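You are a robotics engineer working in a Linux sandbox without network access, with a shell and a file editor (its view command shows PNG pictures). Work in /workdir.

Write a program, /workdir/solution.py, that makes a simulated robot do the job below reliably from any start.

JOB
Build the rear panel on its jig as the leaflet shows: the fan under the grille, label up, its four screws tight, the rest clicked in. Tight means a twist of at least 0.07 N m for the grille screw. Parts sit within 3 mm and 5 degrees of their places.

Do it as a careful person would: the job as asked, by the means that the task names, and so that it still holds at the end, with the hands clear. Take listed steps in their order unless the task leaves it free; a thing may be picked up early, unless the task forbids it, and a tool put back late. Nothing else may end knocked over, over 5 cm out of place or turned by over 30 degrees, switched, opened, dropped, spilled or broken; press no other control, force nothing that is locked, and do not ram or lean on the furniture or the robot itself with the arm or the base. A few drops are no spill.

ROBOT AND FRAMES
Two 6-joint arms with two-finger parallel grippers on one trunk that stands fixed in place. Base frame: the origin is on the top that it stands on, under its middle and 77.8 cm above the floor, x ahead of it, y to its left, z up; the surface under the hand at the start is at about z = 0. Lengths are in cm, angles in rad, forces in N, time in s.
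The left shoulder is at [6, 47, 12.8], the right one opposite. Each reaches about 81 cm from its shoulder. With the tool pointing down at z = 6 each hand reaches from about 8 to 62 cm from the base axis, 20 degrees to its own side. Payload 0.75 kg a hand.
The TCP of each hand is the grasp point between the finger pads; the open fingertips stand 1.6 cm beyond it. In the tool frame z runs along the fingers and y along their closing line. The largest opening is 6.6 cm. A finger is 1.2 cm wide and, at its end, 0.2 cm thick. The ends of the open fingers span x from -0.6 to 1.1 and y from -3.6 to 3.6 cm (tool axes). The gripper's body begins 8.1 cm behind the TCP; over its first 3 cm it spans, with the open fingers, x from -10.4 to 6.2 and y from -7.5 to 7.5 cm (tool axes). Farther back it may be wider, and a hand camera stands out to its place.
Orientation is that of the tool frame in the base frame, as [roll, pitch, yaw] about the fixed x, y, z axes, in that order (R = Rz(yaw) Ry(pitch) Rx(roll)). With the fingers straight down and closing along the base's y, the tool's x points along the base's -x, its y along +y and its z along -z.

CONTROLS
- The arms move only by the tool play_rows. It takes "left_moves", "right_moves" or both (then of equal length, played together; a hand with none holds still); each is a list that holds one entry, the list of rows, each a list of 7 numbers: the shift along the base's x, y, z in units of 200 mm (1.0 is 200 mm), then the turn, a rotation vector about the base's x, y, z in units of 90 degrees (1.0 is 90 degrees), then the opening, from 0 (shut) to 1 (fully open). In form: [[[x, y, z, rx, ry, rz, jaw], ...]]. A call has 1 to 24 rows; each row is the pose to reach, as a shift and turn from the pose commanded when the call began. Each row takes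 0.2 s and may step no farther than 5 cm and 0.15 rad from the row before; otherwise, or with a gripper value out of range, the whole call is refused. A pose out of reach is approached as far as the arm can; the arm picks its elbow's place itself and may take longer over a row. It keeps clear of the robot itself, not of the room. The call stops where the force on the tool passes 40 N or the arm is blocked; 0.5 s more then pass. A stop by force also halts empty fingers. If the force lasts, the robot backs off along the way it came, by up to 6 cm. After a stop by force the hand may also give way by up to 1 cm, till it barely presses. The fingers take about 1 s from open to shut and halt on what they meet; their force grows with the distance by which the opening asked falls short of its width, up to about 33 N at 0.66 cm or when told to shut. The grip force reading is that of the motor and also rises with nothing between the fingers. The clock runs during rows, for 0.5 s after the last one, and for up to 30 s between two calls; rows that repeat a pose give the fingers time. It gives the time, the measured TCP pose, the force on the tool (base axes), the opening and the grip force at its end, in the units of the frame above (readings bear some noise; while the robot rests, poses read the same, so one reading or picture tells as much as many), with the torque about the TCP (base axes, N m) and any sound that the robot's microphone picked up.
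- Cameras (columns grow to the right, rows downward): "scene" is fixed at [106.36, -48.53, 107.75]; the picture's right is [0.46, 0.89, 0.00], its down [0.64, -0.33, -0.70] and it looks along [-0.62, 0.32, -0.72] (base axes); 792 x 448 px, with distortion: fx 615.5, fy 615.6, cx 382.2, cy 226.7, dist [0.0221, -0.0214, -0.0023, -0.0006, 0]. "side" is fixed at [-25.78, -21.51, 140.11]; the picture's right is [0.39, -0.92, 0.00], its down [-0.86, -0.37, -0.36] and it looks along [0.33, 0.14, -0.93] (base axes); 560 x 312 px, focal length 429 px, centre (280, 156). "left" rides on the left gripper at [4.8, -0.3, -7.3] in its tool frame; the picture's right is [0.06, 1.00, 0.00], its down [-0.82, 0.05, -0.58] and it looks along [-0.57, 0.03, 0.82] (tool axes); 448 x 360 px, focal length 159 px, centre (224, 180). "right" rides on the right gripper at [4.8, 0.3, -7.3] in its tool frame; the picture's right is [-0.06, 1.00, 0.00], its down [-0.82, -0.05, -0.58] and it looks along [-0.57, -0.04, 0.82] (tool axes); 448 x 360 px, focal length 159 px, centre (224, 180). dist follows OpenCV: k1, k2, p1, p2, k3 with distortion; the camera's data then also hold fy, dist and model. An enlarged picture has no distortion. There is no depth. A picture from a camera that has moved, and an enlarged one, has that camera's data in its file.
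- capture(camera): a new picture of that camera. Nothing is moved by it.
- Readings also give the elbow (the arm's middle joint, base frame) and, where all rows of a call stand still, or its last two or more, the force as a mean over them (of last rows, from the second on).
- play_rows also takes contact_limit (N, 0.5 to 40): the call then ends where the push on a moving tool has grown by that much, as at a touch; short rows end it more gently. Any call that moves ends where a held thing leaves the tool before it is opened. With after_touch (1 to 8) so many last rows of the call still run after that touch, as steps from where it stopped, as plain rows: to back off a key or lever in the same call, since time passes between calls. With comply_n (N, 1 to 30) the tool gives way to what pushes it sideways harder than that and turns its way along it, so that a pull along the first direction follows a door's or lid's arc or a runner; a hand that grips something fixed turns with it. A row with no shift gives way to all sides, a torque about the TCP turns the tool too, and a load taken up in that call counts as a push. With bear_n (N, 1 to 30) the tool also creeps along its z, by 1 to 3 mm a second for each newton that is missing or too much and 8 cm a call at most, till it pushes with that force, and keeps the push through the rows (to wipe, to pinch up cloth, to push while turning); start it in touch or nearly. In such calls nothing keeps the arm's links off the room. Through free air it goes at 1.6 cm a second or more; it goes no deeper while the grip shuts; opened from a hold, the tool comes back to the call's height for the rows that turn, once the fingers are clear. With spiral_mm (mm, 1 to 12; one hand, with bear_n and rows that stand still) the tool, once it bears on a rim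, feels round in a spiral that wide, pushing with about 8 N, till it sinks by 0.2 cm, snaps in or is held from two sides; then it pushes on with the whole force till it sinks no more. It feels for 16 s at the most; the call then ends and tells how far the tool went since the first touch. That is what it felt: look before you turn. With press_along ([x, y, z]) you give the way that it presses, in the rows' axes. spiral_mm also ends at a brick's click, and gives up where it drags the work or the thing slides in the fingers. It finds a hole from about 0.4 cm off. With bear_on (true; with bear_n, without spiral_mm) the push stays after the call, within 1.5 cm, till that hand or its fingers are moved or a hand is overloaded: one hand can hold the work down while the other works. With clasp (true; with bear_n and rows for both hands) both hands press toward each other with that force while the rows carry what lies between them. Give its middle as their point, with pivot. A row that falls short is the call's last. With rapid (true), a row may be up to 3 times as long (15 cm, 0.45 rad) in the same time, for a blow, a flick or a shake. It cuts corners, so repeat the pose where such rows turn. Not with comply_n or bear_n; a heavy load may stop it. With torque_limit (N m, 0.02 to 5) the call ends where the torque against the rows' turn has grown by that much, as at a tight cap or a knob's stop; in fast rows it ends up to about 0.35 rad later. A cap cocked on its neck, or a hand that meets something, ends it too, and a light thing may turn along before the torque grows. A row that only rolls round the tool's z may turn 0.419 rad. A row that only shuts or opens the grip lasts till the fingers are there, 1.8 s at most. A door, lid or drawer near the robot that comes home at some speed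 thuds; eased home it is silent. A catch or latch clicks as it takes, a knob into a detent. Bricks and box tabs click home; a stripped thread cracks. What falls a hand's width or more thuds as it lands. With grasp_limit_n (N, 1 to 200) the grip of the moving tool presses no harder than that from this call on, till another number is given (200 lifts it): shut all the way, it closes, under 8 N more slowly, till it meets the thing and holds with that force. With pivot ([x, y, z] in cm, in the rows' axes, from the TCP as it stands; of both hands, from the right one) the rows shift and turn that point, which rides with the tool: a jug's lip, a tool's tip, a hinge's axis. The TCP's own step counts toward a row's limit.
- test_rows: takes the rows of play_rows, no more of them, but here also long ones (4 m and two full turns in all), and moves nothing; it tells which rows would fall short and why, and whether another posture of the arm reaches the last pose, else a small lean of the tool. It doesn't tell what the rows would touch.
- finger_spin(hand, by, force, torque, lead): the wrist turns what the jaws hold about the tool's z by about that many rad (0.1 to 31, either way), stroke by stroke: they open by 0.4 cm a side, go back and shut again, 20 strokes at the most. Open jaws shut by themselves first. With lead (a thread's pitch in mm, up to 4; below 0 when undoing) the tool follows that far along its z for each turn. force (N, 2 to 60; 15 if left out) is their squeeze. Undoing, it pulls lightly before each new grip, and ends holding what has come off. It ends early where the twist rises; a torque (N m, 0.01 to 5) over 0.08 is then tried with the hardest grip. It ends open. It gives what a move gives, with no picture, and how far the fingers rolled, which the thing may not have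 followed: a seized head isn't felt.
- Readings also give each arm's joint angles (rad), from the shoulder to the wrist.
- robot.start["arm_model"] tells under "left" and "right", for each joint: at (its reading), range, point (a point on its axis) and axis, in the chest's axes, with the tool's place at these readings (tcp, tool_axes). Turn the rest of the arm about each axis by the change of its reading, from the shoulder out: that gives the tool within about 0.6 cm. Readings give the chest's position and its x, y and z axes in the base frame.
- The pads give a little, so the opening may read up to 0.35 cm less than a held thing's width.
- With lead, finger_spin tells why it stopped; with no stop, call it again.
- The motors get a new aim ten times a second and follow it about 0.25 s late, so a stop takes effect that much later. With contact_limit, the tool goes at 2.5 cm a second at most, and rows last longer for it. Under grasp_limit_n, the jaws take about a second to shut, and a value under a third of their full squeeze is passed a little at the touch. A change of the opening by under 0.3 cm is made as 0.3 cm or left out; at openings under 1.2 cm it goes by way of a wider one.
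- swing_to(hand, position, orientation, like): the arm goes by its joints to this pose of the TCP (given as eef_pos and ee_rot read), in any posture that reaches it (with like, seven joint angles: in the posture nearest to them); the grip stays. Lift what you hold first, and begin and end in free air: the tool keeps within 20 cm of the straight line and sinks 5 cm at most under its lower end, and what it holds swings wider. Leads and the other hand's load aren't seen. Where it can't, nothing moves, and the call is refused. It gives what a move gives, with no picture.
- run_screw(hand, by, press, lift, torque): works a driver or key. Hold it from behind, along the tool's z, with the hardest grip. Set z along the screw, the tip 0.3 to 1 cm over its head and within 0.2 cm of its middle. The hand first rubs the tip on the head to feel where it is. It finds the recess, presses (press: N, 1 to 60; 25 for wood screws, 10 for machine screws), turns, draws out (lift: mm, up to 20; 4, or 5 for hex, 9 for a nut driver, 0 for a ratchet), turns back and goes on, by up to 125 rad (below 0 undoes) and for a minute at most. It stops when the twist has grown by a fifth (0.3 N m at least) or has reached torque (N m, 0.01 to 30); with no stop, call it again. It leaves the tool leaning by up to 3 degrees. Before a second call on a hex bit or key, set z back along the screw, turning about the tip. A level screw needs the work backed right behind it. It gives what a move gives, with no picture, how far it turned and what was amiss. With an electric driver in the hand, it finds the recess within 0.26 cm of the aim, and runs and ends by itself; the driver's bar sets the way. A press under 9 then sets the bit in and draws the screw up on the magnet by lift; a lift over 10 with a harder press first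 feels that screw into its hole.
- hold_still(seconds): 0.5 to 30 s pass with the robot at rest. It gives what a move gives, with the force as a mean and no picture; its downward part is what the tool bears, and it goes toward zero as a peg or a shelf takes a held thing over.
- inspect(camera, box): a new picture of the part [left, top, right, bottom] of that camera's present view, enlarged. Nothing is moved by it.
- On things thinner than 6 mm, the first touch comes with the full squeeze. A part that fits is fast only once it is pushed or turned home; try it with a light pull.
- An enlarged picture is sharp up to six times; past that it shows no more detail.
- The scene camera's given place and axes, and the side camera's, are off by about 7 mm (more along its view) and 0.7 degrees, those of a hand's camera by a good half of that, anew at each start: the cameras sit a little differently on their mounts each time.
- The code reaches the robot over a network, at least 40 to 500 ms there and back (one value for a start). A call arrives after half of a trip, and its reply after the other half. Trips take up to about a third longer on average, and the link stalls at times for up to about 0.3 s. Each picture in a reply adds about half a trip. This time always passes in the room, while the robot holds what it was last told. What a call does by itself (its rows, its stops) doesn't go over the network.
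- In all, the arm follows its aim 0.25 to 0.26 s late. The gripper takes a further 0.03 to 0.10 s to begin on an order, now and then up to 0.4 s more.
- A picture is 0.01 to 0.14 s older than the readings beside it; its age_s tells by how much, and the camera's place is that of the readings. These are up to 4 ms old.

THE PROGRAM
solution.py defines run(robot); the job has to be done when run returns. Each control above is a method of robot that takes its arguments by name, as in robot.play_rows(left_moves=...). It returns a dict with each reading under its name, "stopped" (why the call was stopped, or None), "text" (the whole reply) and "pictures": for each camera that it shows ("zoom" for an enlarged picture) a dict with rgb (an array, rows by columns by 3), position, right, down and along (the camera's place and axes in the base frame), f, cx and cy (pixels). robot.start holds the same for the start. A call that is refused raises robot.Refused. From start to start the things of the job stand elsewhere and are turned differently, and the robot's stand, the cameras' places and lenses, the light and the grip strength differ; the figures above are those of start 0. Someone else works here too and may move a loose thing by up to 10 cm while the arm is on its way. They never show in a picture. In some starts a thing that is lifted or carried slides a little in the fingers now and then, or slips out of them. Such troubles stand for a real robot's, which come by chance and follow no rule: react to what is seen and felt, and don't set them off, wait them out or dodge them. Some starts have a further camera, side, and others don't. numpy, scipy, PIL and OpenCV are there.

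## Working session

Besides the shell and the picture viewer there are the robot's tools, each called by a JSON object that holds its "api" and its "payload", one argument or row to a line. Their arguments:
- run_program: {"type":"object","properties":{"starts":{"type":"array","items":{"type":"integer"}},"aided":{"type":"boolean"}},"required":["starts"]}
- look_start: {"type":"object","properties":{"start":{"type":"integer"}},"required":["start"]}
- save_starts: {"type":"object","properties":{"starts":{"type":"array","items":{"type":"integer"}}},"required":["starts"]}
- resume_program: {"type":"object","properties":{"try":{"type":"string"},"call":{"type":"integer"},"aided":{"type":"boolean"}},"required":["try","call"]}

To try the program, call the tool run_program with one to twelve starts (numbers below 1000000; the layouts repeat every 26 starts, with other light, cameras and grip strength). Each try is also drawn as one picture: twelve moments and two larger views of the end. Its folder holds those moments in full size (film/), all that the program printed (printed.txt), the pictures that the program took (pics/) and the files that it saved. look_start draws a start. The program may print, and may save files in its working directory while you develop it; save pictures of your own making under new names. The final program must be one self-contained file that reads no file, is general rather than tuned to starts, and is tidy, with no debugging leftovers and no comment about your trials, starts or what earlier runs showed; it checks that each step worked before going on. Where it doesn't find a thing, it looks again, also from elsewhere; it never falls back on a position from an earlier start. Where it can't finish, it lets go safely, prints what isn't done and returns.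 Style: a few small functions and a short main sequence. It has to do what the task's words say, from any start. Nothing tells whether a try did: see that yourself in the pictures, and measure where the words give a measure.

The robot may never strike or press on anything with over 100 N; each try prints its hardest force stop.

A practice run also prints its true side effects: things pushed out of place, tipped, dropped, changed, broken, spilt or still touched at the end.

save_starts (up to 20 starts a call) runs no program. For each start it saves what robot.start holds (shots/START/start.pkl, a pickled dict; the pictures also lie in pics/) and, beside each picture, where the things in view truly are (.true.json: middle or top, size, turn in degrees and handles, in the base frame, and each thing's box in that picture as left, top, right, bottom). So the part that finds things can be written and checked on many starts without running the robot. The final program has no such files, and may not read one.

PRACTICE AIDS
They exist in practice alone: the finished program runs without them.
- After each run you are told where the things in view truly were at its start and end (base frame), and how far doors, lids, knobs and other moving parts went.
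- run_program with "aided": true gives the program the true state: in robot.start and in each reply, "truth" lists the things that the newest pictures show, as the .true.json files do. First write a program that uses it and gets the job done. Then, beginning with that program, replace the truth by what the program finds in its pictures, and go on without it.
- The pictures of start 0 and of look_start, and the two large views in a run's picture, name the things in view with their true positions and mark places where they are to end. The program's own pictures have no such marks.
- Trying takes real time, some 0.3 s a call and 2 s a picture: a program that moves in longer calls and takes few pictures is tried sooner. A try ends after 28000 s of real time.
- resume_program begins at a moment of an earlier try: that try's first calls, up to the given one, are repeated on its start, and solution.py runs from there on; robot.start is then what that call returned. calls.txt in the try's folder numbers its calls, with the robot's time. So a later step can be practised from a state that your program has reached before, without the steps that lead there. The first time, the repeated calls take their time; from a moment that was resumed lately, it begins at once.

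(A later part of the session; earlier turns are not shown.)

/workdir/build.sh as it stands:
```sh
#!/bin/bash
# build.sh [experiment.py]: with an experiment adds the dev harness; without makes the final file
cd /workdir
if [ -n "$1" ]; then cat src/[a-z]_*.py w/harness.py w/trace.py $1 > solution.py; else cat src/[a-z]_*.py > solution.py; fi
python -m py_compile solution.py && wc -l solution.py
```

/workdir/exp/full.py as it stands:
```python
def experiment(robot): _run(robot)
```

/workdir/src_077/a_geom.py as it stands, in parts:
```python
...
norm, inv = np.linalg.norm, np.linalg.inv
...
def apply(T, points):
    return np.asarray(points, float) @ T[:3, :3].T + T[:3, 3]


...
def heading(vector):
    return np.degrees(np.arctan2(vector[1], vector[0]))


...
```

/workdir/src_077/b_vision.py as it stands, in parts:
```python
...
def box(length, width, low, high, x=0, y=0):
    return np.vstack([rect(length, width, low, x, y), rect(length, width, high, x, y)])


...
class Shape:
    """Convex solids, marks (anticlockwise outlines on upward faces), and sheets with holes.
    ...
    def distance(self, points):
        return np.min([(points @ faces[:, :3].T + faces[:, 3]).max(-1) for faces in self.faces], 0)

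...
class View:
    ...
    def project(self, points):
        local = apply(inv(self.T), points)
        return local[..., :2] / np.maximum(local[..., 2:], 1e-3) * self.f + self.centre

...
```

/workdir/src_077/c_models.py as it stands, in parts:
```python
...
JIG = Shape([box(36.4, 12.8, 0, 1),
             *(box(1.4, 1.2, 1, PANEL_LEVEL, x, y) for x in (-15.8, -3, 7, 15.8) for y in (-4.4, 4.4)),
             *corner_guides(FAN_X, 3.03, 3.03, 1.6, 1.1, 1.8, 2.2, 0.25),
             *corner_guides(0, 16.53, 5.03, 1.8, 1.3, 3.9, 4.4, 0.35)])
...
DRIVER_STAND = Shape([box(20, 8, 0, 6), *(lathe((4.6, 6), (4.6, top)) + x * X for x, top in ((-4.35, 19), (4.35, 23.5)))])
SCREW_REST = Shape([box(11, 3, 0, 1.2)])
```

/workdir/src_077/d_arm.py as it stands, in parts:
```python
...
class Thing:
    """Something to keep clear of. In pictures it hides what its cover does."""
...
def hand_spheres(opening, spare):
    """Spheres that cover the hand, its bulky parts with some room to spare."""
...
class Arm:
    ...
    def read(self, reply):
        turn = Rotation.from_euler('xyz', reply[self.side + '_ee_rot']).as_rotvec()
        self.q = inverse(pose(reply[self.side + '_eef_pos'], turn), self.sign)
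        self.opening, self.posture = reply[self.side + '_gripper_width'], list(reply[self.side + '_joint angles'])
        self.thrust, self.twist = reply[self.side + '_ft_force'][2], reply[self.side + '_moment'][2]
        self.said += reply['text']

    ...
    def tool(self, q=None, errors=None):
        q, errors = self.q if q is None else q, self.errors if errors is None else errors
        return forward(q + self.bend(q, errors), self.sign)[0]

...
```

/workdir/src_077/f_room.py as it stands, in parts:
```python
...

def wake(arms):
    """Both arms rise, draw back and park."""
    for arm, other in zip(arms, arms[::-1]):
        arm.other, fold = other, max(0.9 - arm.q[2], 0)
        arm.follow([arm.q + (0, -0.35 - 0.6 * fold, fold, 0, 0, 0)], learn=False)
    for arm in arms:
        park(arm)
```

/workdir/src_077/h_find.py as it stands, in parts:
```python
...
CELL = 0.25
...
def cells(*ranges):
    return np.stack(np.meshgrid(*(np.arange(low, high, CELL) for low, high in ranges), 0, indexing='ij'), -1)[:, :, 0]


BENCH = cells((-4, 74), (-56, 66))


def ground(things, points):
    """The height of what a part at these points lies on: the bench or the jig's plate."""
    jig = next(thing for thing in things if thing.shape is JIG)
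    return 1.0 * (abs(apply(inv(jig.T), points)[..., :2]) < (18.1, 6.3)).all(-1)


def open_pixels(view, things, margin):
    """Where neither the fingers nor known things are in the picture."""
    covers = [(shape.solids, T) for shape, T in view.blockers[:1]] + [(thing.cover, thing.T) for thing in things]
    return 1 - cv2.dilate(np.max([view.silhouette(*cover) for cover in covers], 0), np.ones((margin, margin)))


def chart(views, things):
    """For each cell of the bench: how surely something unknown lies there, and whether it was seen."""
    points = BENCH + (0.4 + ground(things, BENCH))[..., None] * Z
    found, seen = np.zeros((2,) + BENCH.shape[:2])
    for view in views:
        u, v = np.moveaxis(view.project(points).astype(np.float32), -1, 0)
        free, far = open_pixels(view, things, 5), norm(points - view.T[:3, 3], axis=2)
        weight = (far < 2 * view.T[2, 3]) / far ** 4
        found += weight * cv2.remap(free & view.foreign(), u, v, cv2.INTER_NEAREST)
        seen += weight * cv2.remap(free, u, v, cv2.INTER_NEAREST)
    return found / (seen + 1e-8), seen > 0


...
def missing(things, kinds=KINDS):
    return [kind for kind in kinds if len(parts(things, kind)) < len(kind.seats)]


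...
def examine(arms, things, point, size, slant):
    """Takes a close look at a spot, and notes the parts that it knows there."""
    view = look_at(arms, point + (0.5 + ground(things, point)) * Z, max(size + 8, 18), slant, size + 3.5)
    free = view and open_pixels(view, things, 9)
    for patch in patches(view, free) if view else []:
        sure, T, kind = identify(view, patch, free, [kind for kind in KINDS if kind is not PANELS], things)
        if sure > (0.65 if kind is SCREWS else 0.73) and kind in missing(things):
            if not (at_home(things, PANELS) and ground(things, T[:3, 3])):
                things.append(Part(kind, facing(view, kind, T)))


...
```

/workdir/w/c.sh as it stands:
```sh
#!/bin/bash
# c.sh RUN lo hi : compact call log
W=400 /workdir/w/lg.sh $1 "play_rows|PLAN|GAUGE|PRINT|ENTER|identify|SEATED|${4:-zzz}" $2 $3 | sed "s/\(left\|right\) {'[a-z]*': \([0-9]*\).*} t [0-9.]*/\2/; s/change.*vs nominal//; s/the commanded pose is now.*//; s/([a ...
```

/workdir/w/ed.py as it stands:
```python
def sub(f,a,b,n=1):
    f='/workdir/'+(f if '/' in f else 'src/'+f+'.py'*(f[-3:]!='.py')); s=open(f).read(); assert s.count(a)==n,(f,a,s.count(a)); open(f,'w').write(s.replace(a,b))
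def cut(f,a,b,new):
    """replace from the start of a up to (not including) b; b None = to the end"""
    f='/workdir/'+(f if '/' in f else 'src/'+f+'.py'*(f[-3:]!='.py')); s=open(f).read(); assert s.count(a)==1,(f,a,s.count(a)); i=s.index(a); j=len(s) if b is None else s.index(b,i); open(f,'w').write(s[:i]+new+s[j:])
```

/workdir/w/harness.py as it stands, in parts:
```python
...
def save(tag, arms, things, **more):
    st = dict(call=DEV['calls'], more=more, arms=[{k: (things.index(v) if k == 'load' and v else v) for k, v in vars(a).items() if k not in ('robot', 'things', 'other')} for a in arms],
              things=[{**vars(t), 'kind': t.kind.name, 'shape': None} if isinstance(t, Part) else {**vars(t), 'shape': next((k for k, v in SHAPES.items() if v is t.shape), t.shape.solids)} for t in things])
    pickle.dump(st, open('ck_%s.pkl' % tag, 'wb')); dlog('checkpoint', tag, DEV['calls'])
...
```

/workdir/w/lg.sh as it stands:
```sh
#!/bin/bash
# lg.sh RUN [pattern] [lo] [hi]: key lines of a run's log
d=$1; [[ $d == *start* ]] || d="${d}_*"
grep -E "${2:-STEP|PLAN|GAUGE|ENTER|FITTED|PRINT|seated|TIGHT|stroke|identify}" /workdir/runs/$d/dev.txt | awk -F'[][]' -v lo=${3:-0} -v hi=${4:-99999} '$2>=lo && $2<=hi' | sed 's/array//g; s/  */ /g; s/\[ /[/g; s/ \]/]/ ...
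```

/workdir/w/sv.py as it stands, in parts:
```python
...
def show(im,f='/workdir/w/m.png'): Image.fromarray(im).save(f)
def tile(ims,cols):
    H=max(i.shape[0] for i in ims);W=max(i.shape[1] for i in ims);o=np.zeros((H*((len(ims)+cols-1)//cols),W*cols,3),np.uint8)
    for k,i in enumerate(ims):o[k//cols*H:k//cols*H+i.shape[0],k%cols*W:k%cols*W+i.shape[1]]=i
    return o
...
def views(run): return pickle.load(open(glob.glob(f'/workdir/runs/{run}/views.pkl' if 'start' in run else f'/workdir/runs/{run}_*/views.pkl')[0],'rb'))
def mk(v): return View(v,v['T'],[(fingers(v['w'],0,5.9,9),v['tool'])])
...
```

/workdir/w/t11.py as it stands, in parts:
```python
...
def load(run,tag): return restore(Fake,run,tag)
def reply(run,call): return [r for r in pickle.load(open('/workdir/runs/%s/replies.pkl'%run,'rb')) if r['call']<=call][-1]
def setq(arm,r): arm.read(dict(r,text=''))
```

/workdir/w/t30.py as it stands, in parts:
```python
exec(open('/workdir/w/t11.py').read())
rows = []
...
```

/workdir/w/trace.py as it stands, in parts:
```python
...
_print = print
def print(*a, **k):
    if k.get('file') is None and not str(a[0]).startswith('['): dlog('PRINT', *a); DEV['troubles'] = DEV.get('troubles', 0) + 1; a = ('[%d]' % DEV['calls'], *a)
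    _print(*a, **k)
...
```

View /workdir/runs/077_start43/film.png

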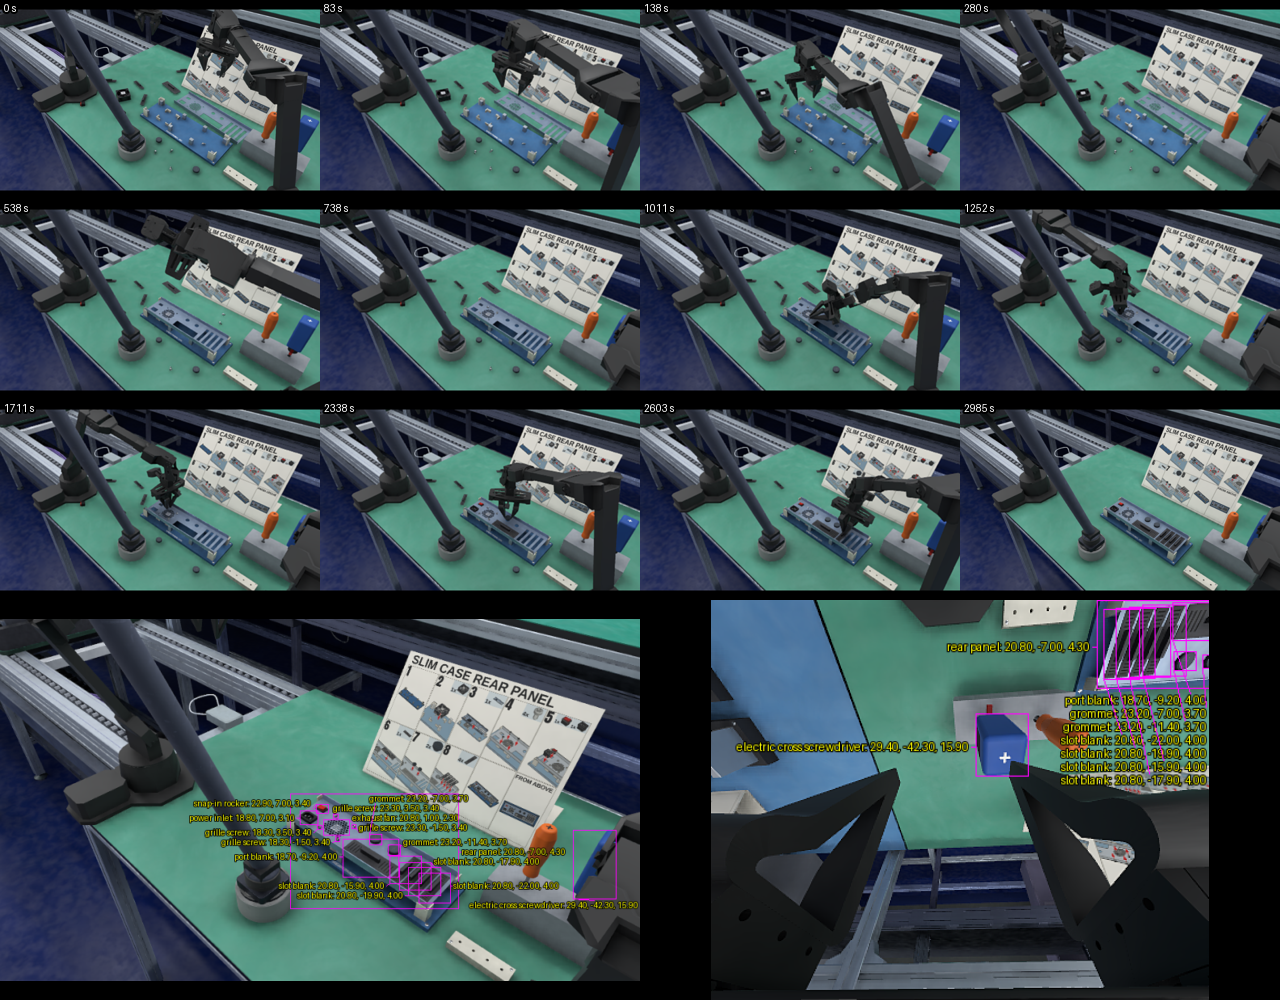

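```bash
cd /workdir && cat w/at.py; python w/at.py 3 1 077_start43:450,452,490; python - <<'EOF'
import pickle,numpy as np
np.set_printoptions(precision=2,suppress=True)
R=pickle.load(open('/workdir/runs/077_start43/replies.pkl','rb'))
for r in R:
    if 479<=r['call']<=489: print(r['call'],r['left_eef_pos'],r['left_ee_rot'],r['left_elbow'],r['left_joint angles'])
EOF
```

```text
"""at.py COLS SCALE RUN:CALL[,CALL..] ... -> w/m.png : the views taken at (or just before) these calls"""
import sys, pickle, numpy as np, cv2
from PIL import Image
cols, k = int(sys.argv[1]), float(sys.argv[2]); ims = []
for a in sys.argv[3:]:
    run, calls = a.split(':'); V = pickle.load(open('/workdir/runs/%s/views.pkl' % run, 'rb'))
    for c in calls.split(','):
        v = [v for v in V if v['call'] <= int(c)][-1]
        im = cv2.resize((255 * (v['rgb'][::-1, ::-1] / 255.) ** .75).astype(np.uint8), None, fx=k, fy=k, interpolation=cv2.INTER_AREA)
        cv2.putText(im, '%s:%d %s' % (run.split('start')[1], v['call'], v['side'][0]), (2, 12), 0, .45, (255, 255, 0), 1); ims.append(im)
H = max(i.shape[0] for i in ims); W = max(i.shape[1] for i in ims); o = np.zeros((H * ((len(ims) + cols - 1) // cols), W * cols, 3), np.uint8)
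for j, i in enumerate(ims): o[j // cols * H:j // cols * H + i.shape[0], j % cols * W:j % cols * W + i.shape[1]] = i
Image.fromarray(o).save('/workdir/w/m.png')
479 [27.8, 46.92, 31.39] [3.133, 0.002, 3.133] [-0.9, 47.11, 42.61] [0.01, -0.424, 0.0, 1.696, -0.009, 1.868, -0.002]
480 [27.8, 46.92, 31.39] [3.133, 0.002, 3.133] [-0.9, 47.11, 42.61] [0.01, -0.424, 0.0, 1.696, -0.009, 1.868, -0.002]
481 [62.31, 48.32, 17.63] [3.133, 0.192, 3.119] [28.81, 47.48, 33.2] [-0.024, 0.644, 0.0, 0.792, 0.0, 1.515, -0.047]
482 [62.2, 48.3, 17.69] [3.133, 0.187, 3.119] [28.81, 47.48, 33.2] [-0.024, 0.644, 0.0, 0.789, 0.0, 1.522, -0.047]
483 [62.16, 48.29, 17.68] [3.135, 0.18, 3.117] [28.94, 47.6, 33.1] [-0.024, 0.649, 0.0, 0.78, 0.002, 1.532, -0.049]
484 [62.15, 48.25, 17.69] [3.136, 0.18, 3.119] [28.89, 47.49, 33.1] [-0.024, 0.649, 0.0, 0.778, 0.003, 1.534, -0.047]
485 [62.04, 48.23, 17.75] [3.14, 0.173, 3.119] [28.99, 47.59, 32.99] [-0.024, 0.653, 0.0, 0.771, 0.007, 1.546, -0.049]
486 [61.96, 48.21, 17.68] [-3.138, 0.169, 3.119] [28.9, 47.6, 33.0] [-0.026, 0.651, 0.0, 0.773, 0.01, 1.548, -0.049]
487 [64.91, 47.16, 14.59] [3.086, 0.396, -2.824] [27.99, 45.58, 34.01] [0.065, 0.609, 0.0, 0.995, -0.211, 1.196, 0.436]
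488 [64.85, 47.08, 14.73] [3.089, 0.391, -2.824] [27.99, 45.58, 34.01] [0.063, 0.609, 0.0, 0.988, -0.206, 1.204, 0.431]
489 [66.19, 46.25, 9.04] [3.113, 0.515, -2.653] [28.68, 44.39, 33.1] [0.113, 0.648, 0.0, 1.148, -0.377, 0.958, 0.766]
```

View /workdir/w/m.png

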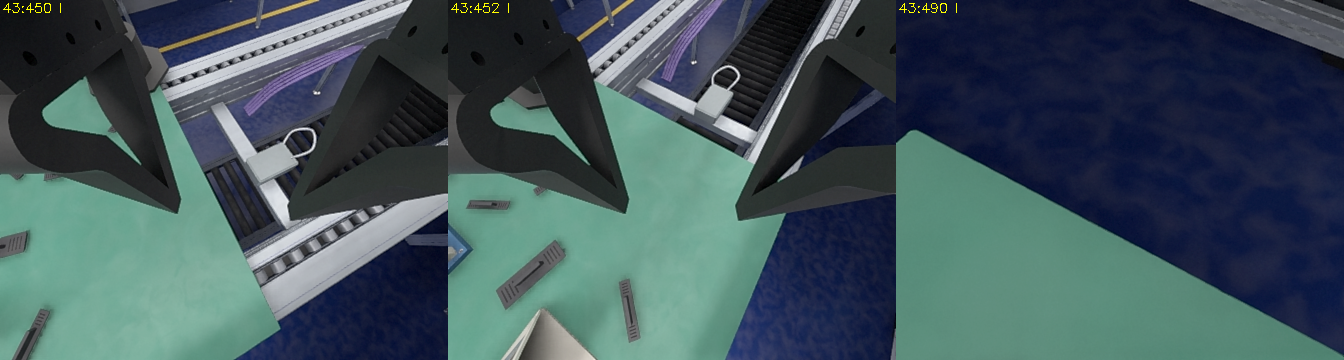

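```bash
cd /workdir && ls shots/17/pics | head; python - <<'EOF'
from PIL import Image
import glob
a=Image.open('/workdir/shots/17/pics/000_scene.png'); fs=[f for f in glob.glob('/workdir/shots/17/pics/*side.png')] or ['/workdir/start0/pics/000_side.png']
b=Image.open(fs[0]); print(fs)
o=Image.new('RGB',(792+560,448)); o.paste(a,(0,0)); o.paste(b,(792,0)); o.save('/workdir/w/m.png')
EOF
```

```text
000_left.json
000_left.png
000_left.true.json
000_right.json
000_right.png
000_right.true.json
000_scene.json
000_scene.png
000_scene.true.json
000_side.json
['/workdir/shots/17/pics/000_side.png']
```

View /workdir/w/m.png

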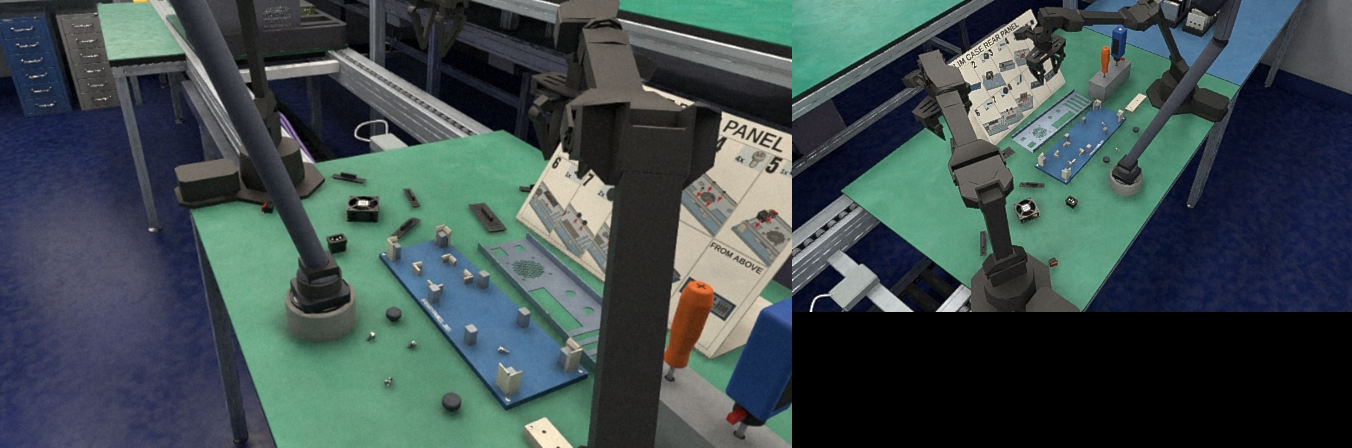

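```bash
cd /workdir && python - <<'EOF'
import json,glob,numpy as np,cv2
from PIL import Image
for s in range(26):
    t=json.load(open('shots/%d/pics/000_scene.true.json'%s)); t=t if isinstance(t,list) else t.get('things',t)
    c=json.load(open('shots/%d/pics/000_scene.json'%s))
    jig=[x for x in t if 'jig' in x['name'] or 'leaflet' in x['name']]
    print(s,np.round(c['position']),'side' if glob.glob('shots/%d/pics/000_side.png'%s) else '',[(x['name'][-7:],x.get('centre')) for x in jig])
EOF
```

```text
0 [106. -49. 108.] side [('leaflet', [59.3, -2.6, 13.3])]
1 [-14. -57.  96.] side []
2 [-36. -67. 113.] side [('leaflet', [61.4, -9.9, 13.3])]
3 [-34. -58.  77.] side []
4 [-39. -47. 123.] side [('leaflet', [61.9, -1.5, 13.3])]
5 [ -6. -64.  76.] side []
6 [-30. -62. 118.] side []
7 [-27. -61.  78.] side []
8 [ 92. -15.  74.] side []
9 [94. 21. 88.] side [('leaflet', [61.0, 0.4, 13.3])]
10 [-28. -42.  86.] side []
11 [-17. -30.  93.] side [('leaflet', [62.9, -4.5, 13.3])]
12 [91. 38. 84.] side []
13 [-31. -82. 102.] side [('leaflet', [55.4, -8.1, 13.3])]
14 [  7. -67.  87.] side []
15 [-20. -58.  91.] side []
16 [-30. -65.  66.] side [('leaflet', [55.2, -12.2, 13.3])]
17 [-20. -62.  54.] side [('leaflet', [53.6, -8.5, 13.3])]
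18 [-32. -48.  64.] side []
19 [-20. -50.  86.] side []
20 [-40. -50.  65.] side []
21 [ -28. -100.  147.] side []
22 [-27.  46.  85.] side []
23 [ 24. -92.  46.] side []
24 [-45. -67. 108.] side []
25 [ 46. -70.  71.] side []
```

```bash
cd /workdir && python - <<'EOF'
import json,glob,numpy as np,cv2
from PIL import Image
ims=[]
for s in (17,16,13,1,2,0,8,12):
    for cam in ('scene',):
        im=np.array(Image.open('shots/%d/pics/000_%s.png'%(s,cam)).convert('RGB')); c=json.load(open('shots/%d/pics/000_%s.json'%(s,cam)))
        P=np.array(c['position']);A=np.array([c['right'],c['down'],c['along']])
        def pr(p):
            l=(np.array(p)-P)@A.T; return (l[:,:2]/l[:,2:]*c['f']+(c['cx'],c['cy'])).astype(np.int32), l[:,2]>5
        im=(255*(im/255.)**.7).astype(np.uint8)
        for x,z,col in ((70,0,(255,0,0)),(70,28,(255,255,0))):
            uv,ok=pr([(x,y,z) for y in range(-60,71,5)])
            for u in uv[ok]: cv2.circle(im,tuple(map(int,u)),2,col,-1)
        im=cv2.resize(im,None,fx=.6,fy=.6,interpolation=cv2.INTER_AREA); cv2.putText(im,str(s),(2,14),0,.5,(255,255,0),1); ims.append(im)
H,W=ims[0].shape[:2]; o=np.zeros((H*3,W*3,3),np.uint8)
for j,i in enumerate(ims): o[j//3*H:j//3*H+H,j%3*W:j%3*W+W]=i
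Image.fromarray(o).save('w/m.png')
EOF
```

```text
(no output)
```

View /workdir/w/m.png

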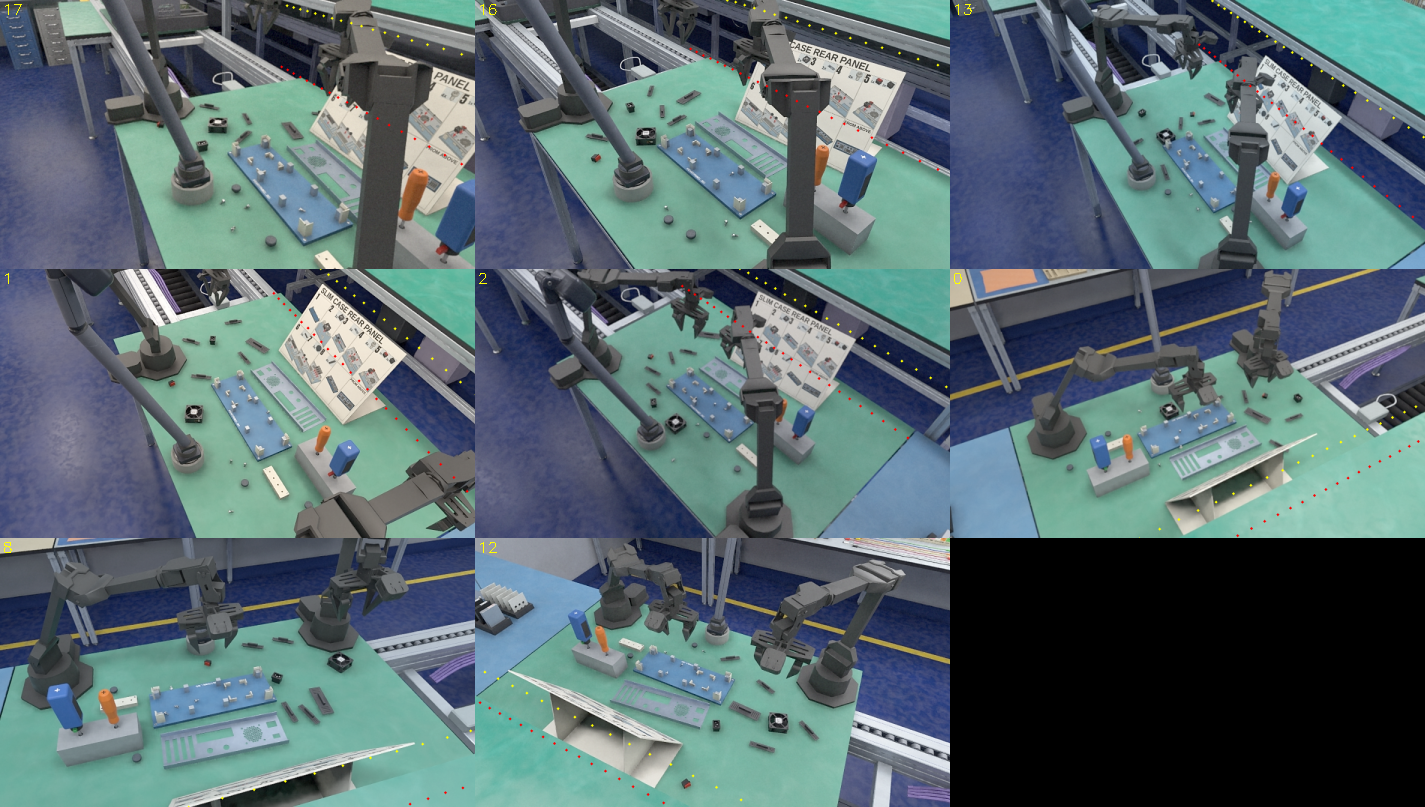

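```bash
cd /workdir && cat w/t11.py; sed -n 75,116p src/e_calib.py; sed -n 25,64p src/c_models.py
```

```text
exec(open('/workdir/w/sv.py').read())
class Fake:
    start={'left_joint angles':[0]*7,'right_joint angles':[0]*7}
def load(run,tag): return restore(Fake,run,tag)
def reply(run,call): return [r for r in pickle.load(open('/workdir/runs/%s/replies.pkl'%run,'rb')) if r['call']<=call][-1]
def setq(arm,r): arm.read(dict(r,text=''))
    while len(chosen) < min(count, len(q)):
        chosen.append(norm(q[:, None] - q[chosen], axis=2).min(1).argmax())
    while chosen and len(q):
        nearest = chosen.pop(norm(q[chosen] - tour[-1], axis=1).argmin())
        tour.append(q[nearest])
        yield poses[nearest]


def calibrate(arms, things):
    """Finds the jig, and from views of it where hands and cameras truly are."""
    jig, notes = Thing(JIG, None, JIG_FITTINGS), []

    def take(arm, poses):
        view = view_from(arm, poses)
        fit = view and sight_jig(view, jig)
        if fit:
            notes.append(note(arm, view, fit, 0.02, True))
            jig.T = fit.T if jig.T is None else jig.T
            solve_errors(arms, jig, notes)
        return bool(fit)

    for arm in arms:
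        starts = [sight((x, -y * arm.sign, 1), 0, 15, 31) for x, y in ((23, 10), (20, 4), (27, 14), (17, 14))]
        if not any(take(arm, [T]) for T in starts) or sum(take(arm, [T]) for T in varied_views(arm, jig, 10)) < 5:
            raise Trouble('the %s camera does not find the jig' % arm.side)
        notes += finger_notes(arm)
        solve_errors(arms, jig, notes)
        park(arm)
    things.append(jig)
    return jig


def finger_notes(arm):
    notes = []
    for opening in (2.5, OPEN):
        arm.grip(opening)
        view = arm.look(apply(arm.tool(), TIP - Z), opening + 1.5)
        view.blockers = [(fingers(arm.opening, 3.3, 5.9), arm.tool())]
        fit = Fit(view, fingers(arm.opening, 0, 3.5), arm.tool(), [0.2] * 3 + [0.01] * 3, (12, 8, 5, 3, 2))
        if fit.share > 0.4:
            notes.append(note(arm, view, fit, 0.03, False))
    return notes
def fingers(opening, *backs):
    finger = np.vstack([finger_section(opening, back) for back in backs])
    return Shape([finger, finger * (1, -1, 1)])


def blank(length, width, plug_length, plug_width, rib_length, rib_width):
    return Shape([plug(plug_length, plug_width, 0, 0.58, 0.12), box(length, width, 0.58, 0.69),
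                  box(rib_length, rib_width, 0.69, 1.7)])


def paddle(*profile):
    return np.array([(x, y, z) for x, top in profile for y in (-0.55, 0.55) for z in (1.6, top)])


JIG = Shape([box(36.4, 12.8, 0, 1),
             *(box(1.4, 1.2, 1, PANEL_LEVEL, x, y) for x in (-15.8, -3, 7, 15.8) for y in (-4.4, 4.4)),
             *corner_guides(FAN_X, 3.03, 3.03, 1.6, 1.1, 1.8, 2.2, 0.25),
             *corner_guides(0, 16.53, 5.03, 1.8, 1.3, 3.9, 4.4, 0.35)])
FLANGE = np.array([(x, y, z) for x in (-16.5, 16.5) for y, z in ((5, 0), (5, 1.6), (4.85, 1.6), (4.85, SHEET))])
PANEL = Shape([FLANGE, FLANGE * (1, -1, 1)], sheet=box(33, 9.7, 0, SHEET), holes=[
    rect(1.96, 1.34, SHEET, -14, 2.1), rect(2.75, 2, SHEET, -14, -2), rect(10, 3, SHEET, 2.2, -2.1),
    *(ring(0.59, SHEET, x, y) for x, y in SCREW_HOLES), *(ring(1.62, SHEET, x, 2.4) for x in (0, 4.4)),
    *(rect(1.15, 7.05, SHEET, x) for x in SLOT_XS)])
COVER = Shape([box(33, 9.7, 0, SHEET)])
FAN = Shape([rounded(6, 6, 0.3, 0, 0.35), rounded(6, 6, 0.3, 2.15, 2.5), lathe((5.95, 0.35), (5.95, 2.15)),
             *(lathe((0.8, 0.35), (0.8, 2.15)) + (x - FAN_X, y, 0) for x, y in SCREW_HOLES)],
            [rect(1.82, 1.82, 2.52), ring(5.68, 2.5, corners=32), *(ring(0.41, 2.5, x - FAN_X, y) for x, y in SCREW_HOLES)])
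SCREW = Shape([lathe((0.3, 0), (0.493, 0.155), (0.493, 0.975)), lathe((0.85, 0.975), (0.85, 1.3), (0.73, 1.4))],
              [ring(0.73, 1.4), ring(0.557, 1.4)])
ROCKER = Shape([plug(1.9, 1.28, 0, 1.3, 0.15), box(2.19, 1.55, 1.3, 1.6),
                paddle((-0.85, 1.8), (0, 1.89)), paddle((0, 1.89), (0.85, 2.15))])
INLET = Shape([plug(2.7, 1.95, 0, 1.8, 0.18), rounded(3.1, 2.4, 0.2, 1.8, 2.5)],
              [np.c_[[-1.2, 1.2, 1.2, 0.7, -0.7, -1.2], [-0.8, -0.8, 0.3, 0.8, 0.8, 0.3], [2.5] * 6]])
GROMMET = Shape([lathe((1.3, 0), (1.59, 0.19), (1.59, 0.7)), lathe((2.3, 0.7), (2.3, 1.3), (2.02, 1.42))])
PORT_BLANK = blank(10.6, 3.6, 9.94, 2.93, 4.4, 0.56)
SLOT_BLANK = blank(7.82, 1.71, 6.98, 1.09, 3.6, 0.47)
JIG_FITTINGS = [*JIG.solids[1:], box(8.2, 1, 1, 1.05, 0, -5.7), *(box(1, 1, 1, 1.2, x, y) for x in (-17.4, 17.4) for y in (-5.6, 5.6))]
LEAFLET = Shape([np.vstack([rect(42.5, 19, 0), rect(42.5, 4, 26.5, 0, 7.5)])])
DRIVER_STAND = Shape([box(20, 8, 0, 6), *(lathe((4.6, 6), (4.6, top)) + x * X for x, top in ((-4.35, 19), (4.35, 23.5)))])
SCREW_REST = Shape([box(11, 3, 0, 1.2)])
```

```bash
cd /workdir && cat > w/t32.py <<'EOF'
"""green map of the bench in the jig's frame, and the things"""
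exec(open('/workdir/w/t11.py').read())
ims=[]
for s in (43,40,44,45):
    run='077_start%d'%s; arms,things,jig=load(run,'fan1'); V=pickle.load(open('/workdir/runs/%s/views.pkl'%run,'rb'))
    P=cells((-20,90),(-80,85)); tot=np.zeros(P.shape[:2]+(3,)); W=np.zeros(P.shape[:2])
    for v in V:
        if v['f']<170 and 60<v['call']<200 and v['T'][2,3]>25:
            view=mk(v); u,w=np.moveaxis(view.project(P).astype(np.float32),-1,0); free=open_pixels(view,[],5); far=norm(P-view.T[:3,3],axis=2)
            k=cv2.remap(free,u,w,cv2.INTER_NEAREST)/far**8; tot+=k[...,None]*cv2.remap(view.rgb,u,w,cv2.INTER_LINEAR); W+=k
    im=(tot/(W[...,None]+1e-30)).astype(np.uint8)
    green=(im[...,1].astype(int)-im[...,0]>35)&(im[...,1]>im[...,2])
    j=jig.T[:3,3]; 
    def edge(row,ax):
        n,l=cv2.connectedComponents(cv2.morphologyEx(row[None].astype(np.uint8),cv2.MORPH_CLOSE,np.ones((1,9)))); i=np.flatnonzero(row); return i.min(),i.max()
    out=[]
    for x in (30,45):
        i=int((x+20)/CELL); r=np.flatnonzero(green[i]); out.append((P[i,r.min(),1]-j[1],P[i,r.max(),1]-j[1]))
    for y in (20,30,45):
        i=int((y+80)/CELL); r=np.flatnonzero(green[:,i]); out.append((P[r.min(),i,0]-j[0],P[r.max(),i,0]-j[0]))
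    _print(s,j,'%.1f'%heading(jig.T[:3,0]),np.round(out,1).tolist())
    ims.append(cv2.resize(np.ascontiguousarray(im[::-1,::-1]),None,fx=.8,fy=.8,interpolation=cv2.INTER_AREA))
show(tile(ims,2))
EOF
python w/t32.py; python - <<'EOF'
import json,numpy as np,glob
P=[]
for s in range(26):
    for f in glob.glob('/workdir/shots/%d/pics/*.true.json'%s):
        t=json.load(open(f)); t=t if isinstance(t,list) else t['things']
        P+=[(s,x['name'],*x['centre']) for x in t if 'centre' in x and any(k in x['name'] for k in('screw','blank','grommet','rocker','inlet','exhaust fan')) and 'driver' not in x['name']]
P=sorted(set(P))
for k in (2,3): Q=sorted(P,key=lambda p:p[k]); print(Q[:3],Q[-4:])
EOF
```

```text
43 [20.99 -7.02  0.  ] -89.8 [[-59.7, 59.8], [-48.2, 60.0], [-32.7, 47.5], [-32.7, 48.5], [-4.2, 48.8]]
40 [25.84  8.1   0.  ] -90.0 [[-59.9, 59.6], [-50.1, 59.9], [-32.6, 27.7], [-32.6, 48.2], [-9.3, 48.9]]
44 [26.63 -2.15  0.  ] -89.9 [[-59.6, 59.9], [-50.1, 59.9], [-32.6, 44.6], [-32.6, 48.4], [-9.6, 49.1]]
45 [26.05  2.92  0.  ] -90.3 [[-59.9, 59.8], [-47.7, 59.8], [-32.5, 44.0], [-32.5, 48.5], [-8.8, 49.2]]
[(16, 'snap-in rocker', -2.5, 17.2, 0.8), (24, 'grommet', -2.0, -26.9, 0.7), (22, 'grille screw', -1.2, -13.3, 0.4)] [(19, 'exhaust fan', 56.2, 26.4, 1.3), (9, 'slot blank', 57.6, 30.6, 0.9), (21, 'slot blank', 59.6, 26.3, 0.9), (12, 'snap-in rocker', 61.8, 18.8, 0.8)]
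[(0, 'grommet', 22.8, -46.9, 0.7), (21, 'grille screw', 24.8, -41.9, 0.4), (22, 'grommet', 22.0, -40.5, 0.7)] [(14, 'slot blank', 17.7, 55.5, 0.9), (1, 'slot blank', 43.6, 56.5, 0.9), (3, 'port blank', 25.6, 58.1, 0.9), (15, 'exhaust fan', 19.0, 58.2, 1.3)]
```

View /workdir/w/m.png

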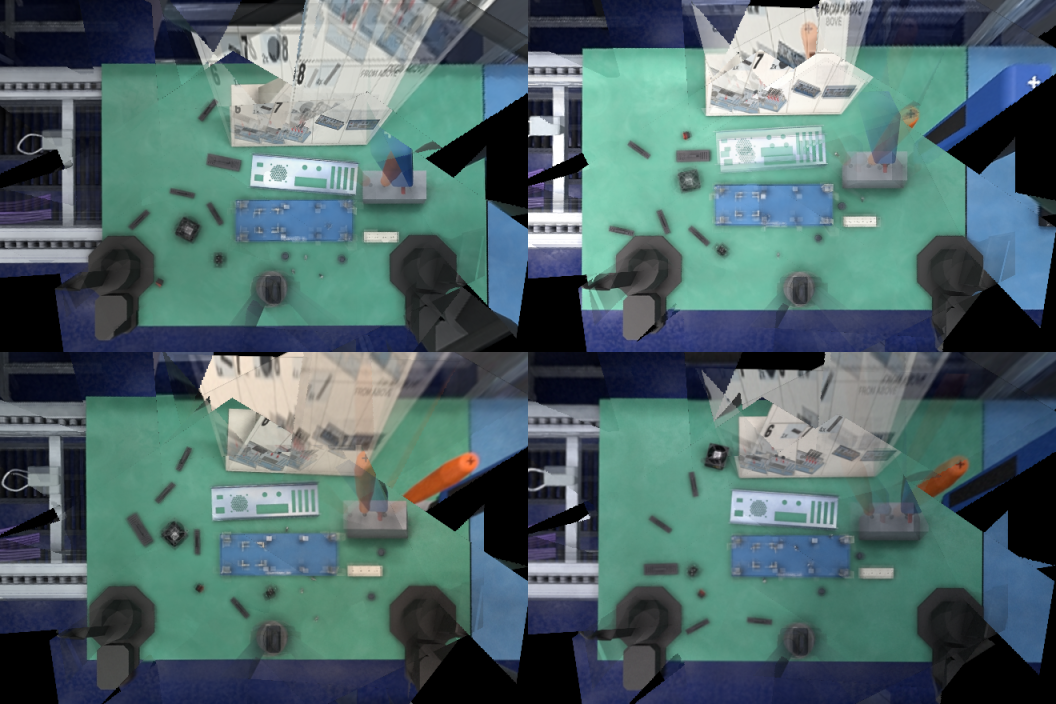

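```bash
cd /workdir && cat > /tmp/e2.py <<'EOF'
exec(open('/workdir/w/ed.py').read())
sub('f_room', '''def wake(arms):''', '''def surroundings(jig):
    """The raised belt behind the bench and whatever lies on the next bench, placed from the jig."""
    return [Thing(Shape([solid]), jig.T, []) for solid in (box(240, 40, 0, 60, 0, 69.5), box(60, 120, 0, 12, 95))]


def wake(arms):''')
sub('e_calib', "    things.append(jig)\n", "    things += [jig, *surroundings(jig)]\n")
sub('h_find', "BENCH = cells((-4, 74), (-56, 66))", "BENCH = cells((-8, 74), (-58, 68))")
cut('h_find', "def ground(", "def open_pixels", '''def from_jig(things, points):
    """Where these points are along and across the jig."""
    return apply(inv(next(thing.T for thing in things if thing.shape is JIG)), points)[..., :2]


def ground(things, points):
    """The height of what a part at these points lies on: the bench or the jig's plate."""
    return 1.0 * (abs(from_jig(things, points)) < (18.1, 6.3)).all(-1)


def on_bench(things, points):
    return (abs(from_jig(things, points) - (0, 8.2)) < (58.5, 39.3)).all(-1)


''')
sub('h_find', "weight = (far < 2 * view.T[2, 3]) / far ** 4", "weight = on_bench(things, BENCH) * (far < 2 * view.T[2, 3]) / far ** 4")
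sub('h_find', "and kind in missing(things):\n", "and kind in missing(things) and on_bench(things, T[:3, 3]):\n")
EOF
python /tmp/e2.py; python - <<'EOF'
import pickle,numpy as np,glob
for s in range(39,51):
    V=pickle.load(open('/workdir/runs/077_start%d/views.pkl'%s,'rb')); last={}
    for v in V:
        for t in v['truth']:
            if t['name'] in('electric cross screwdriver','cross screwdriver') or 'leaflet' in t['name'] or 'rest' in t['name']:
                k=(tuple(t['centre']),t.get('yaw'))
                if t['name'] in last and last[t['name']][0]!=k: print(s,t['name'],last[t['name']],v['call'],k)
                last[t['name']]=(k,v['call'])
EOF
```

```text
44 electric cross screwdriver (((34.4, -37.3, 15.9), -90.0), 1055) 1166 ((34.6, -37.4, 15.9), -77.0)
```

```bash
cd /workdir && W=150 w/lg.sh 077_start44 "STEP|PLAN|PRINT" 1040 1200; w/c.sh 077_start44 1053 1166 | grep -v "^\[[0-9]*\] [1-5] " | cut -c1-110 | head -40
```

```text
[1055] STEP fit grommet 1
[1055] PLAN grommet right from [27.1 -34.3 0.7] to [29. -2.1 3.] z 1.00 final True lean 0 0 w 2.3 0.5 s
[1093] STEP fit grommet 2
[1093] PLAN grommet right from [13.5 -31. 0.8] to [29. -6.5 3.] z 1.00 final True lean 0 0 w 2.3 0.4 s
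[1129] STEP fit slot blank 1
[1129] PLAN slot blank right from [9.9 9.9 0.8] to [26.6 -11. 3.1] z 1.00 final True lean 0 0 w 0.47 0.1 s
[1162] STEP fit slot blank 2
[1162] PLAN slot blank left from [30.4 23.3 0.9] to [12. -6. 0.] z 1.00 final False lean 0 0 w 0.47 0.1 s
[1184] PLAN slot blank right from [12. -6. 0.7] to [26.6 -13.1 3.1] z 1.00 final True lean 0 0 w 0.47 0.1 s
[1055] SEATED port blank [-0.06 0.01 -0.05 -0. -0.49 -0.33] ([23.7,-4.2,4.0],-90.0,0)
[1055] PLAN grommet right from [27.1 -34.3 0.7] to [29. -2.1 3.] z 1.00 final True lean 0 0 w 2.3 0.5 s
[1056] 23 [27.21,47.64,31.26] F [6.3,-1.4,4.4] w 6.6 0.0 
[1058] 24 [26.43,-24.46,30.56] F [3.2,4.2,5.2] w 3.4 0.0 
[1059] 21 [26.5,-34.31,5.8] F [-0.4,0.4,2.1] w 3.4 0.0 
[1067] GAUGE grommet  [-0.08 0.03 0.05 -2.79 -1.57 0.94] w 2.04 depth 10.27
[1068] 24 [24.43,-31.89,17.63] F [0.4,0.8,-4.9] w 2.04 33.1 
[1069] 24 [31.99,-12.31,14.99] F [-5.3,-7.7,-3.2] w 2.04 32.5 
[1070] 10 [29.02,-2.51,8.0] F [-5.1,-11.1,-2.1] w 2.07 33.1 
[1071] GAUGE grommet  [-0.03 0.01 -0.02 -0.99 -0.72 1.04] w 2.07 depth 10.19
[1076] GAUGE grommet  [-0.01 -0.01 -0.05 -0.2 -0.38 1.03] w 2.13 depth 10.15
[1090] ENTER click_in True [0.03 0.03 0.01 1.07 -0.55 0.16] [4.9,7.7,3.5] False
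[1093] SEATED grommet [0.02 -0.07 -0.1 -0.52 0.38 -0.] ([28.2,-2.0,3.7],-101.0,0)
[1093] PLAN grommet right from [13.5 -31. 0.8] to [29. -6.5 3.] z 1.00 final True lean 0 0 w 2.3 0.4 s
[1094] 13 [13.74,-31.08,6.14] F [2.6,6.2,0.4] w 3.44 0.1 
[1104] GAUGE grommet  [0.04 0.04 0.15 -2.99 -1.55 0.71] w 2.04 depth 10.28
[1105] 16 [29.03,-6.72,8.11] F [-6.1,-8.8,-0.2] w 2.04 32.9 
[1106] GAUGE grommet  [0.04 0.05 0.15 -3.94 -2.09 0.51] w 2.04 depth 10.28
[1112] GAUGE grommet  [0.13 0.02 0.04 -1.2 -0.05 0.66] w 2.13 depth 10.15
[1126] ENTER click_in True [0.01 -0.02 -0.01 2.04 -0.2 0.23] [-0.8,1.7,-4.9] False
[1129] SEATED grommet [-0.01 -0.1 -0.06 0.02 0.18 0.03] ([28.2,-6.4,3.7],103.0,0)
[1129] PLAN slot blank right from [9.9 9.9 0.8] to [26.6 -11. 3.1] z 1.00 final True lean 0 0 w 0.47 0.1 s
[1130] 12 [10.09,9.27,5.88] F [-1.0,-18.5,-2.2] w 1.53 0.0 
[1142] GAUGE slot blank  [-0.03 0. 0. -0.99 0.11 -0.02] w 0.38 depth 10.27
[1143] 23 [26.69,-11.44,8.6] F [0.4,2.8,3.1] w 0.38 32.8 
[1144] GAUGE slot blank  [-0.03 0.01 0.01 -1.04 0.09 -0.05] w 0.38 depth 10.27
[1146] GAUGE slot blank  [-0.03 0.01 -0.01 -1.19 0.07 -0.11] w 0.38 depth 10.25
[1159] ENTER click_in True [0. 0.06 -0.05 1.22 -0.5 0.01] [0.6,-2.1,-2.5] True
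[1162] SEATED slot blank [0.02 -0.01 -0.08 -0.25 -0.89 -0.04] ([25.8,-10.9,4.0],90.0,0)
[1162] PLAN slot blank left from [30.4 23.3 0.9] to [12. -6. 0.] z 1.00 final False lean 0 0 w 0.47 0.1 s
[1163] 20 [27.15,-47.27,31.73] F [7.4,1.5,4.8] w 6.6 0.0 
[1165] 13 [30.57,23.76,5.35] F [1.0,-0.3,5.4] w 1.6 0.1 
```

```bash
cd /workdir && ./build.sh exp/full.py >/dev/null; cat > w/t33.py <<'EOF'
exec(open('/workdir/w/t11.py').read())
run='077_start44'; arms,things,jig=load(run,'grommet1'); arm=arms[1]
st=[t for t in things if t.shape is DRIVER_STAND][0]; _print('stand',st.T[:3,3],heading(st.T[:3,0]),'drivers',apply(st.T,[(-4.35,0,0),(4.35,0,0)]),'jig',jig.T[:3,3])
for c in (1058,1059,1062,1064,1065,1066,1068,1069):
    r=reply(run,c); setq(arm,r); T=arm.tool(); h=hand_spheres(arm.opening,0.0); d=st.shape.distance(apply(inv(st.T)@T,h[:,:3]))-h[:,3]; i=d.argmin()
    _print(r['call'],T[:3,3],'x axis',T[:3,0],'gap %.2f'%d[i],h[i],apply(T,h[i,:3]), r['right_ft_force'])
for s in range(39,51):
    arms,things,jig=load('077_start%d'%s,'fan1'); st=[t for t in things if t.shape is DRIVER_STAND]; rs=[t for t in things if t.shape is SCREW_REST]
    _print(s,[(apply(inv(jig.T),t.T[:3,3]).round(1), round(heading((inv(jig.T)@t.T)[:3,0]))) for t in st+rs])
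t=[t for v in pickle.load(open('/workdir/runs/%s/views.pkl'%run,'rb')) for t in v['truth'] if 'driver' in t['name']]
for n in set(x['name'] for x in t): _print([{k:v for k,v in x.items() if k!='box'} for x in t if x['name']==n][0])
EOF
python w/t33.py
```

```text
stand [ 35.75 -33.25   0.  ] -90.0 drivers [[ 35.75 -28.9    0.  ]
 [ 35.75 -37.6    0.  ]] jig [26.63 -2.15  0.  ]
1058 [ 26.45 -24.15  30.83] x axis [ 0.68 -0.73 -0.01] gap 9.36 [0.85 1.85 1.64 0.  ] [ 27.23 -24.54  28.36] [3.2, 4.2, 5.2]
1059 [ 26.71 -33.9    5.6 ] x axis [ 0.94 -0.34  0.  ] gap 1.09 [ 4.8  0.3 -8.   1.6] [ 31.08 -35.85  13.62] [-0.4, 0.4, 2.1]
1062 [ 26.74 -34.17   3.91] x axis [ 0.94 -0.34  0.  ] gap 0.96 [ 4.8  0.3 -8.   1.6] [ 31.12 -36.07  11.93] [0.1, -1.6, 4.6]
1064 [ 26.6  -34.14   2.35] x axis [ 0.94 -0.33 -0.  ] gap 1.05 [ 4.8  0.3 -8.   1.6] [ 31.04 -36.01  10.34] [0.7, 0.7, 3.6]
1065 [ 26.58 -34.16   2.32] x axis [ 0.94 -0.34  0.  ] gap 1.07 [ 4.8  0.3 -8.   1.6] [ 31.01 -36.03  10.32] [2.8, 1.0, 0.5]
1066 [ 26.49 -34.25   5.46] x axis [ 0.94 -0.34  0.  ] gap 1.14 [ 4.8  0.3 -8.   1.6] [ 30.9  -36.14  13.47] [1.2, -0.1, -6.1]
1068 [ 24.75 -31.29  17.52] x axis [ 0.91 -0.41 -0.11] gap 3.11 [ 4.8  0.3 -8.   1.6] [ 29.46 -34.56  24.89] [0.4, 0.8, -4.9]
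1069 [ 32.25 -11.81  14.64] x axis [-0.35 -0.94  0.05] gap 9.50 [ 1.28 -2.2  -0.56  0.  ] [ 33.88 -13.75  15.29] [-5.3, -7.7, -3.2]
39 [(array([31.3,  9.4,  0. ]), 0), (array([27.1, -5.1,  0. ]), 0)]
40 [(array([31.3,  9.2,  0. ]), 0), (array([26.9, -5.1,  0. ]), 0)]
41 [(array([31.2,  9. ,  0. ]), 0), (array([26.9, -5. ,  0. ]), 0)]
42 [(array([31.3,  9.3,  0. ]), -1), (array([27. , -5.2,  0. ]), -1)]
43 [(array([31.3,  9.1,  0. ]), 0), (array([27. , -5.1,  0. ]), 0)]
44 [(array([31.1,  9.1,  0. ]), 0), (array([26.8, -5.4,  0. ]), 0)]
45 [(array([31.1,  9.1,  0. ]), 0), (array([26.9, -5.2,  0. ]), 0)]
46 [(array([30.6,  8.8,  0. ]), 0), (array([27. , -5.1,  0. ]), 0)]
47 [(array([31. ,  8.9,  0. ]), 1), (array([27. , -5.7,  0. ]), -1)]
48 [(array([30.4,  9.4,  0. ]), -1), (array([26.7, -5. ,  0. ]), -1)]
49 [(array([30.8,  9. ,  0. ]), 0), (array([26.9, -5.3,  0. ]), 0)]
50 [(array([31.3,  9.1,  0. ]), 1), (array([27. , -5.2,  0. ]), 1)]
{'name': 'electric cross screwdriver', 'centre': [34.4, -37.3, 15.9], 'size': [4.2, 4.2, 13.4], 'yaw': -90.0, 'tilt': 0, 'foot_top_z': [9.2, 22.6]}
{'name': 'cross screwdriver', 'centre': [34.5, -28.6, 10.1], 'size': [3.2, 2.8, 19.0], 'yaw': -90.0, 'tilt': 1, 'foot_top_z': [0.6, 19.6]}
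```

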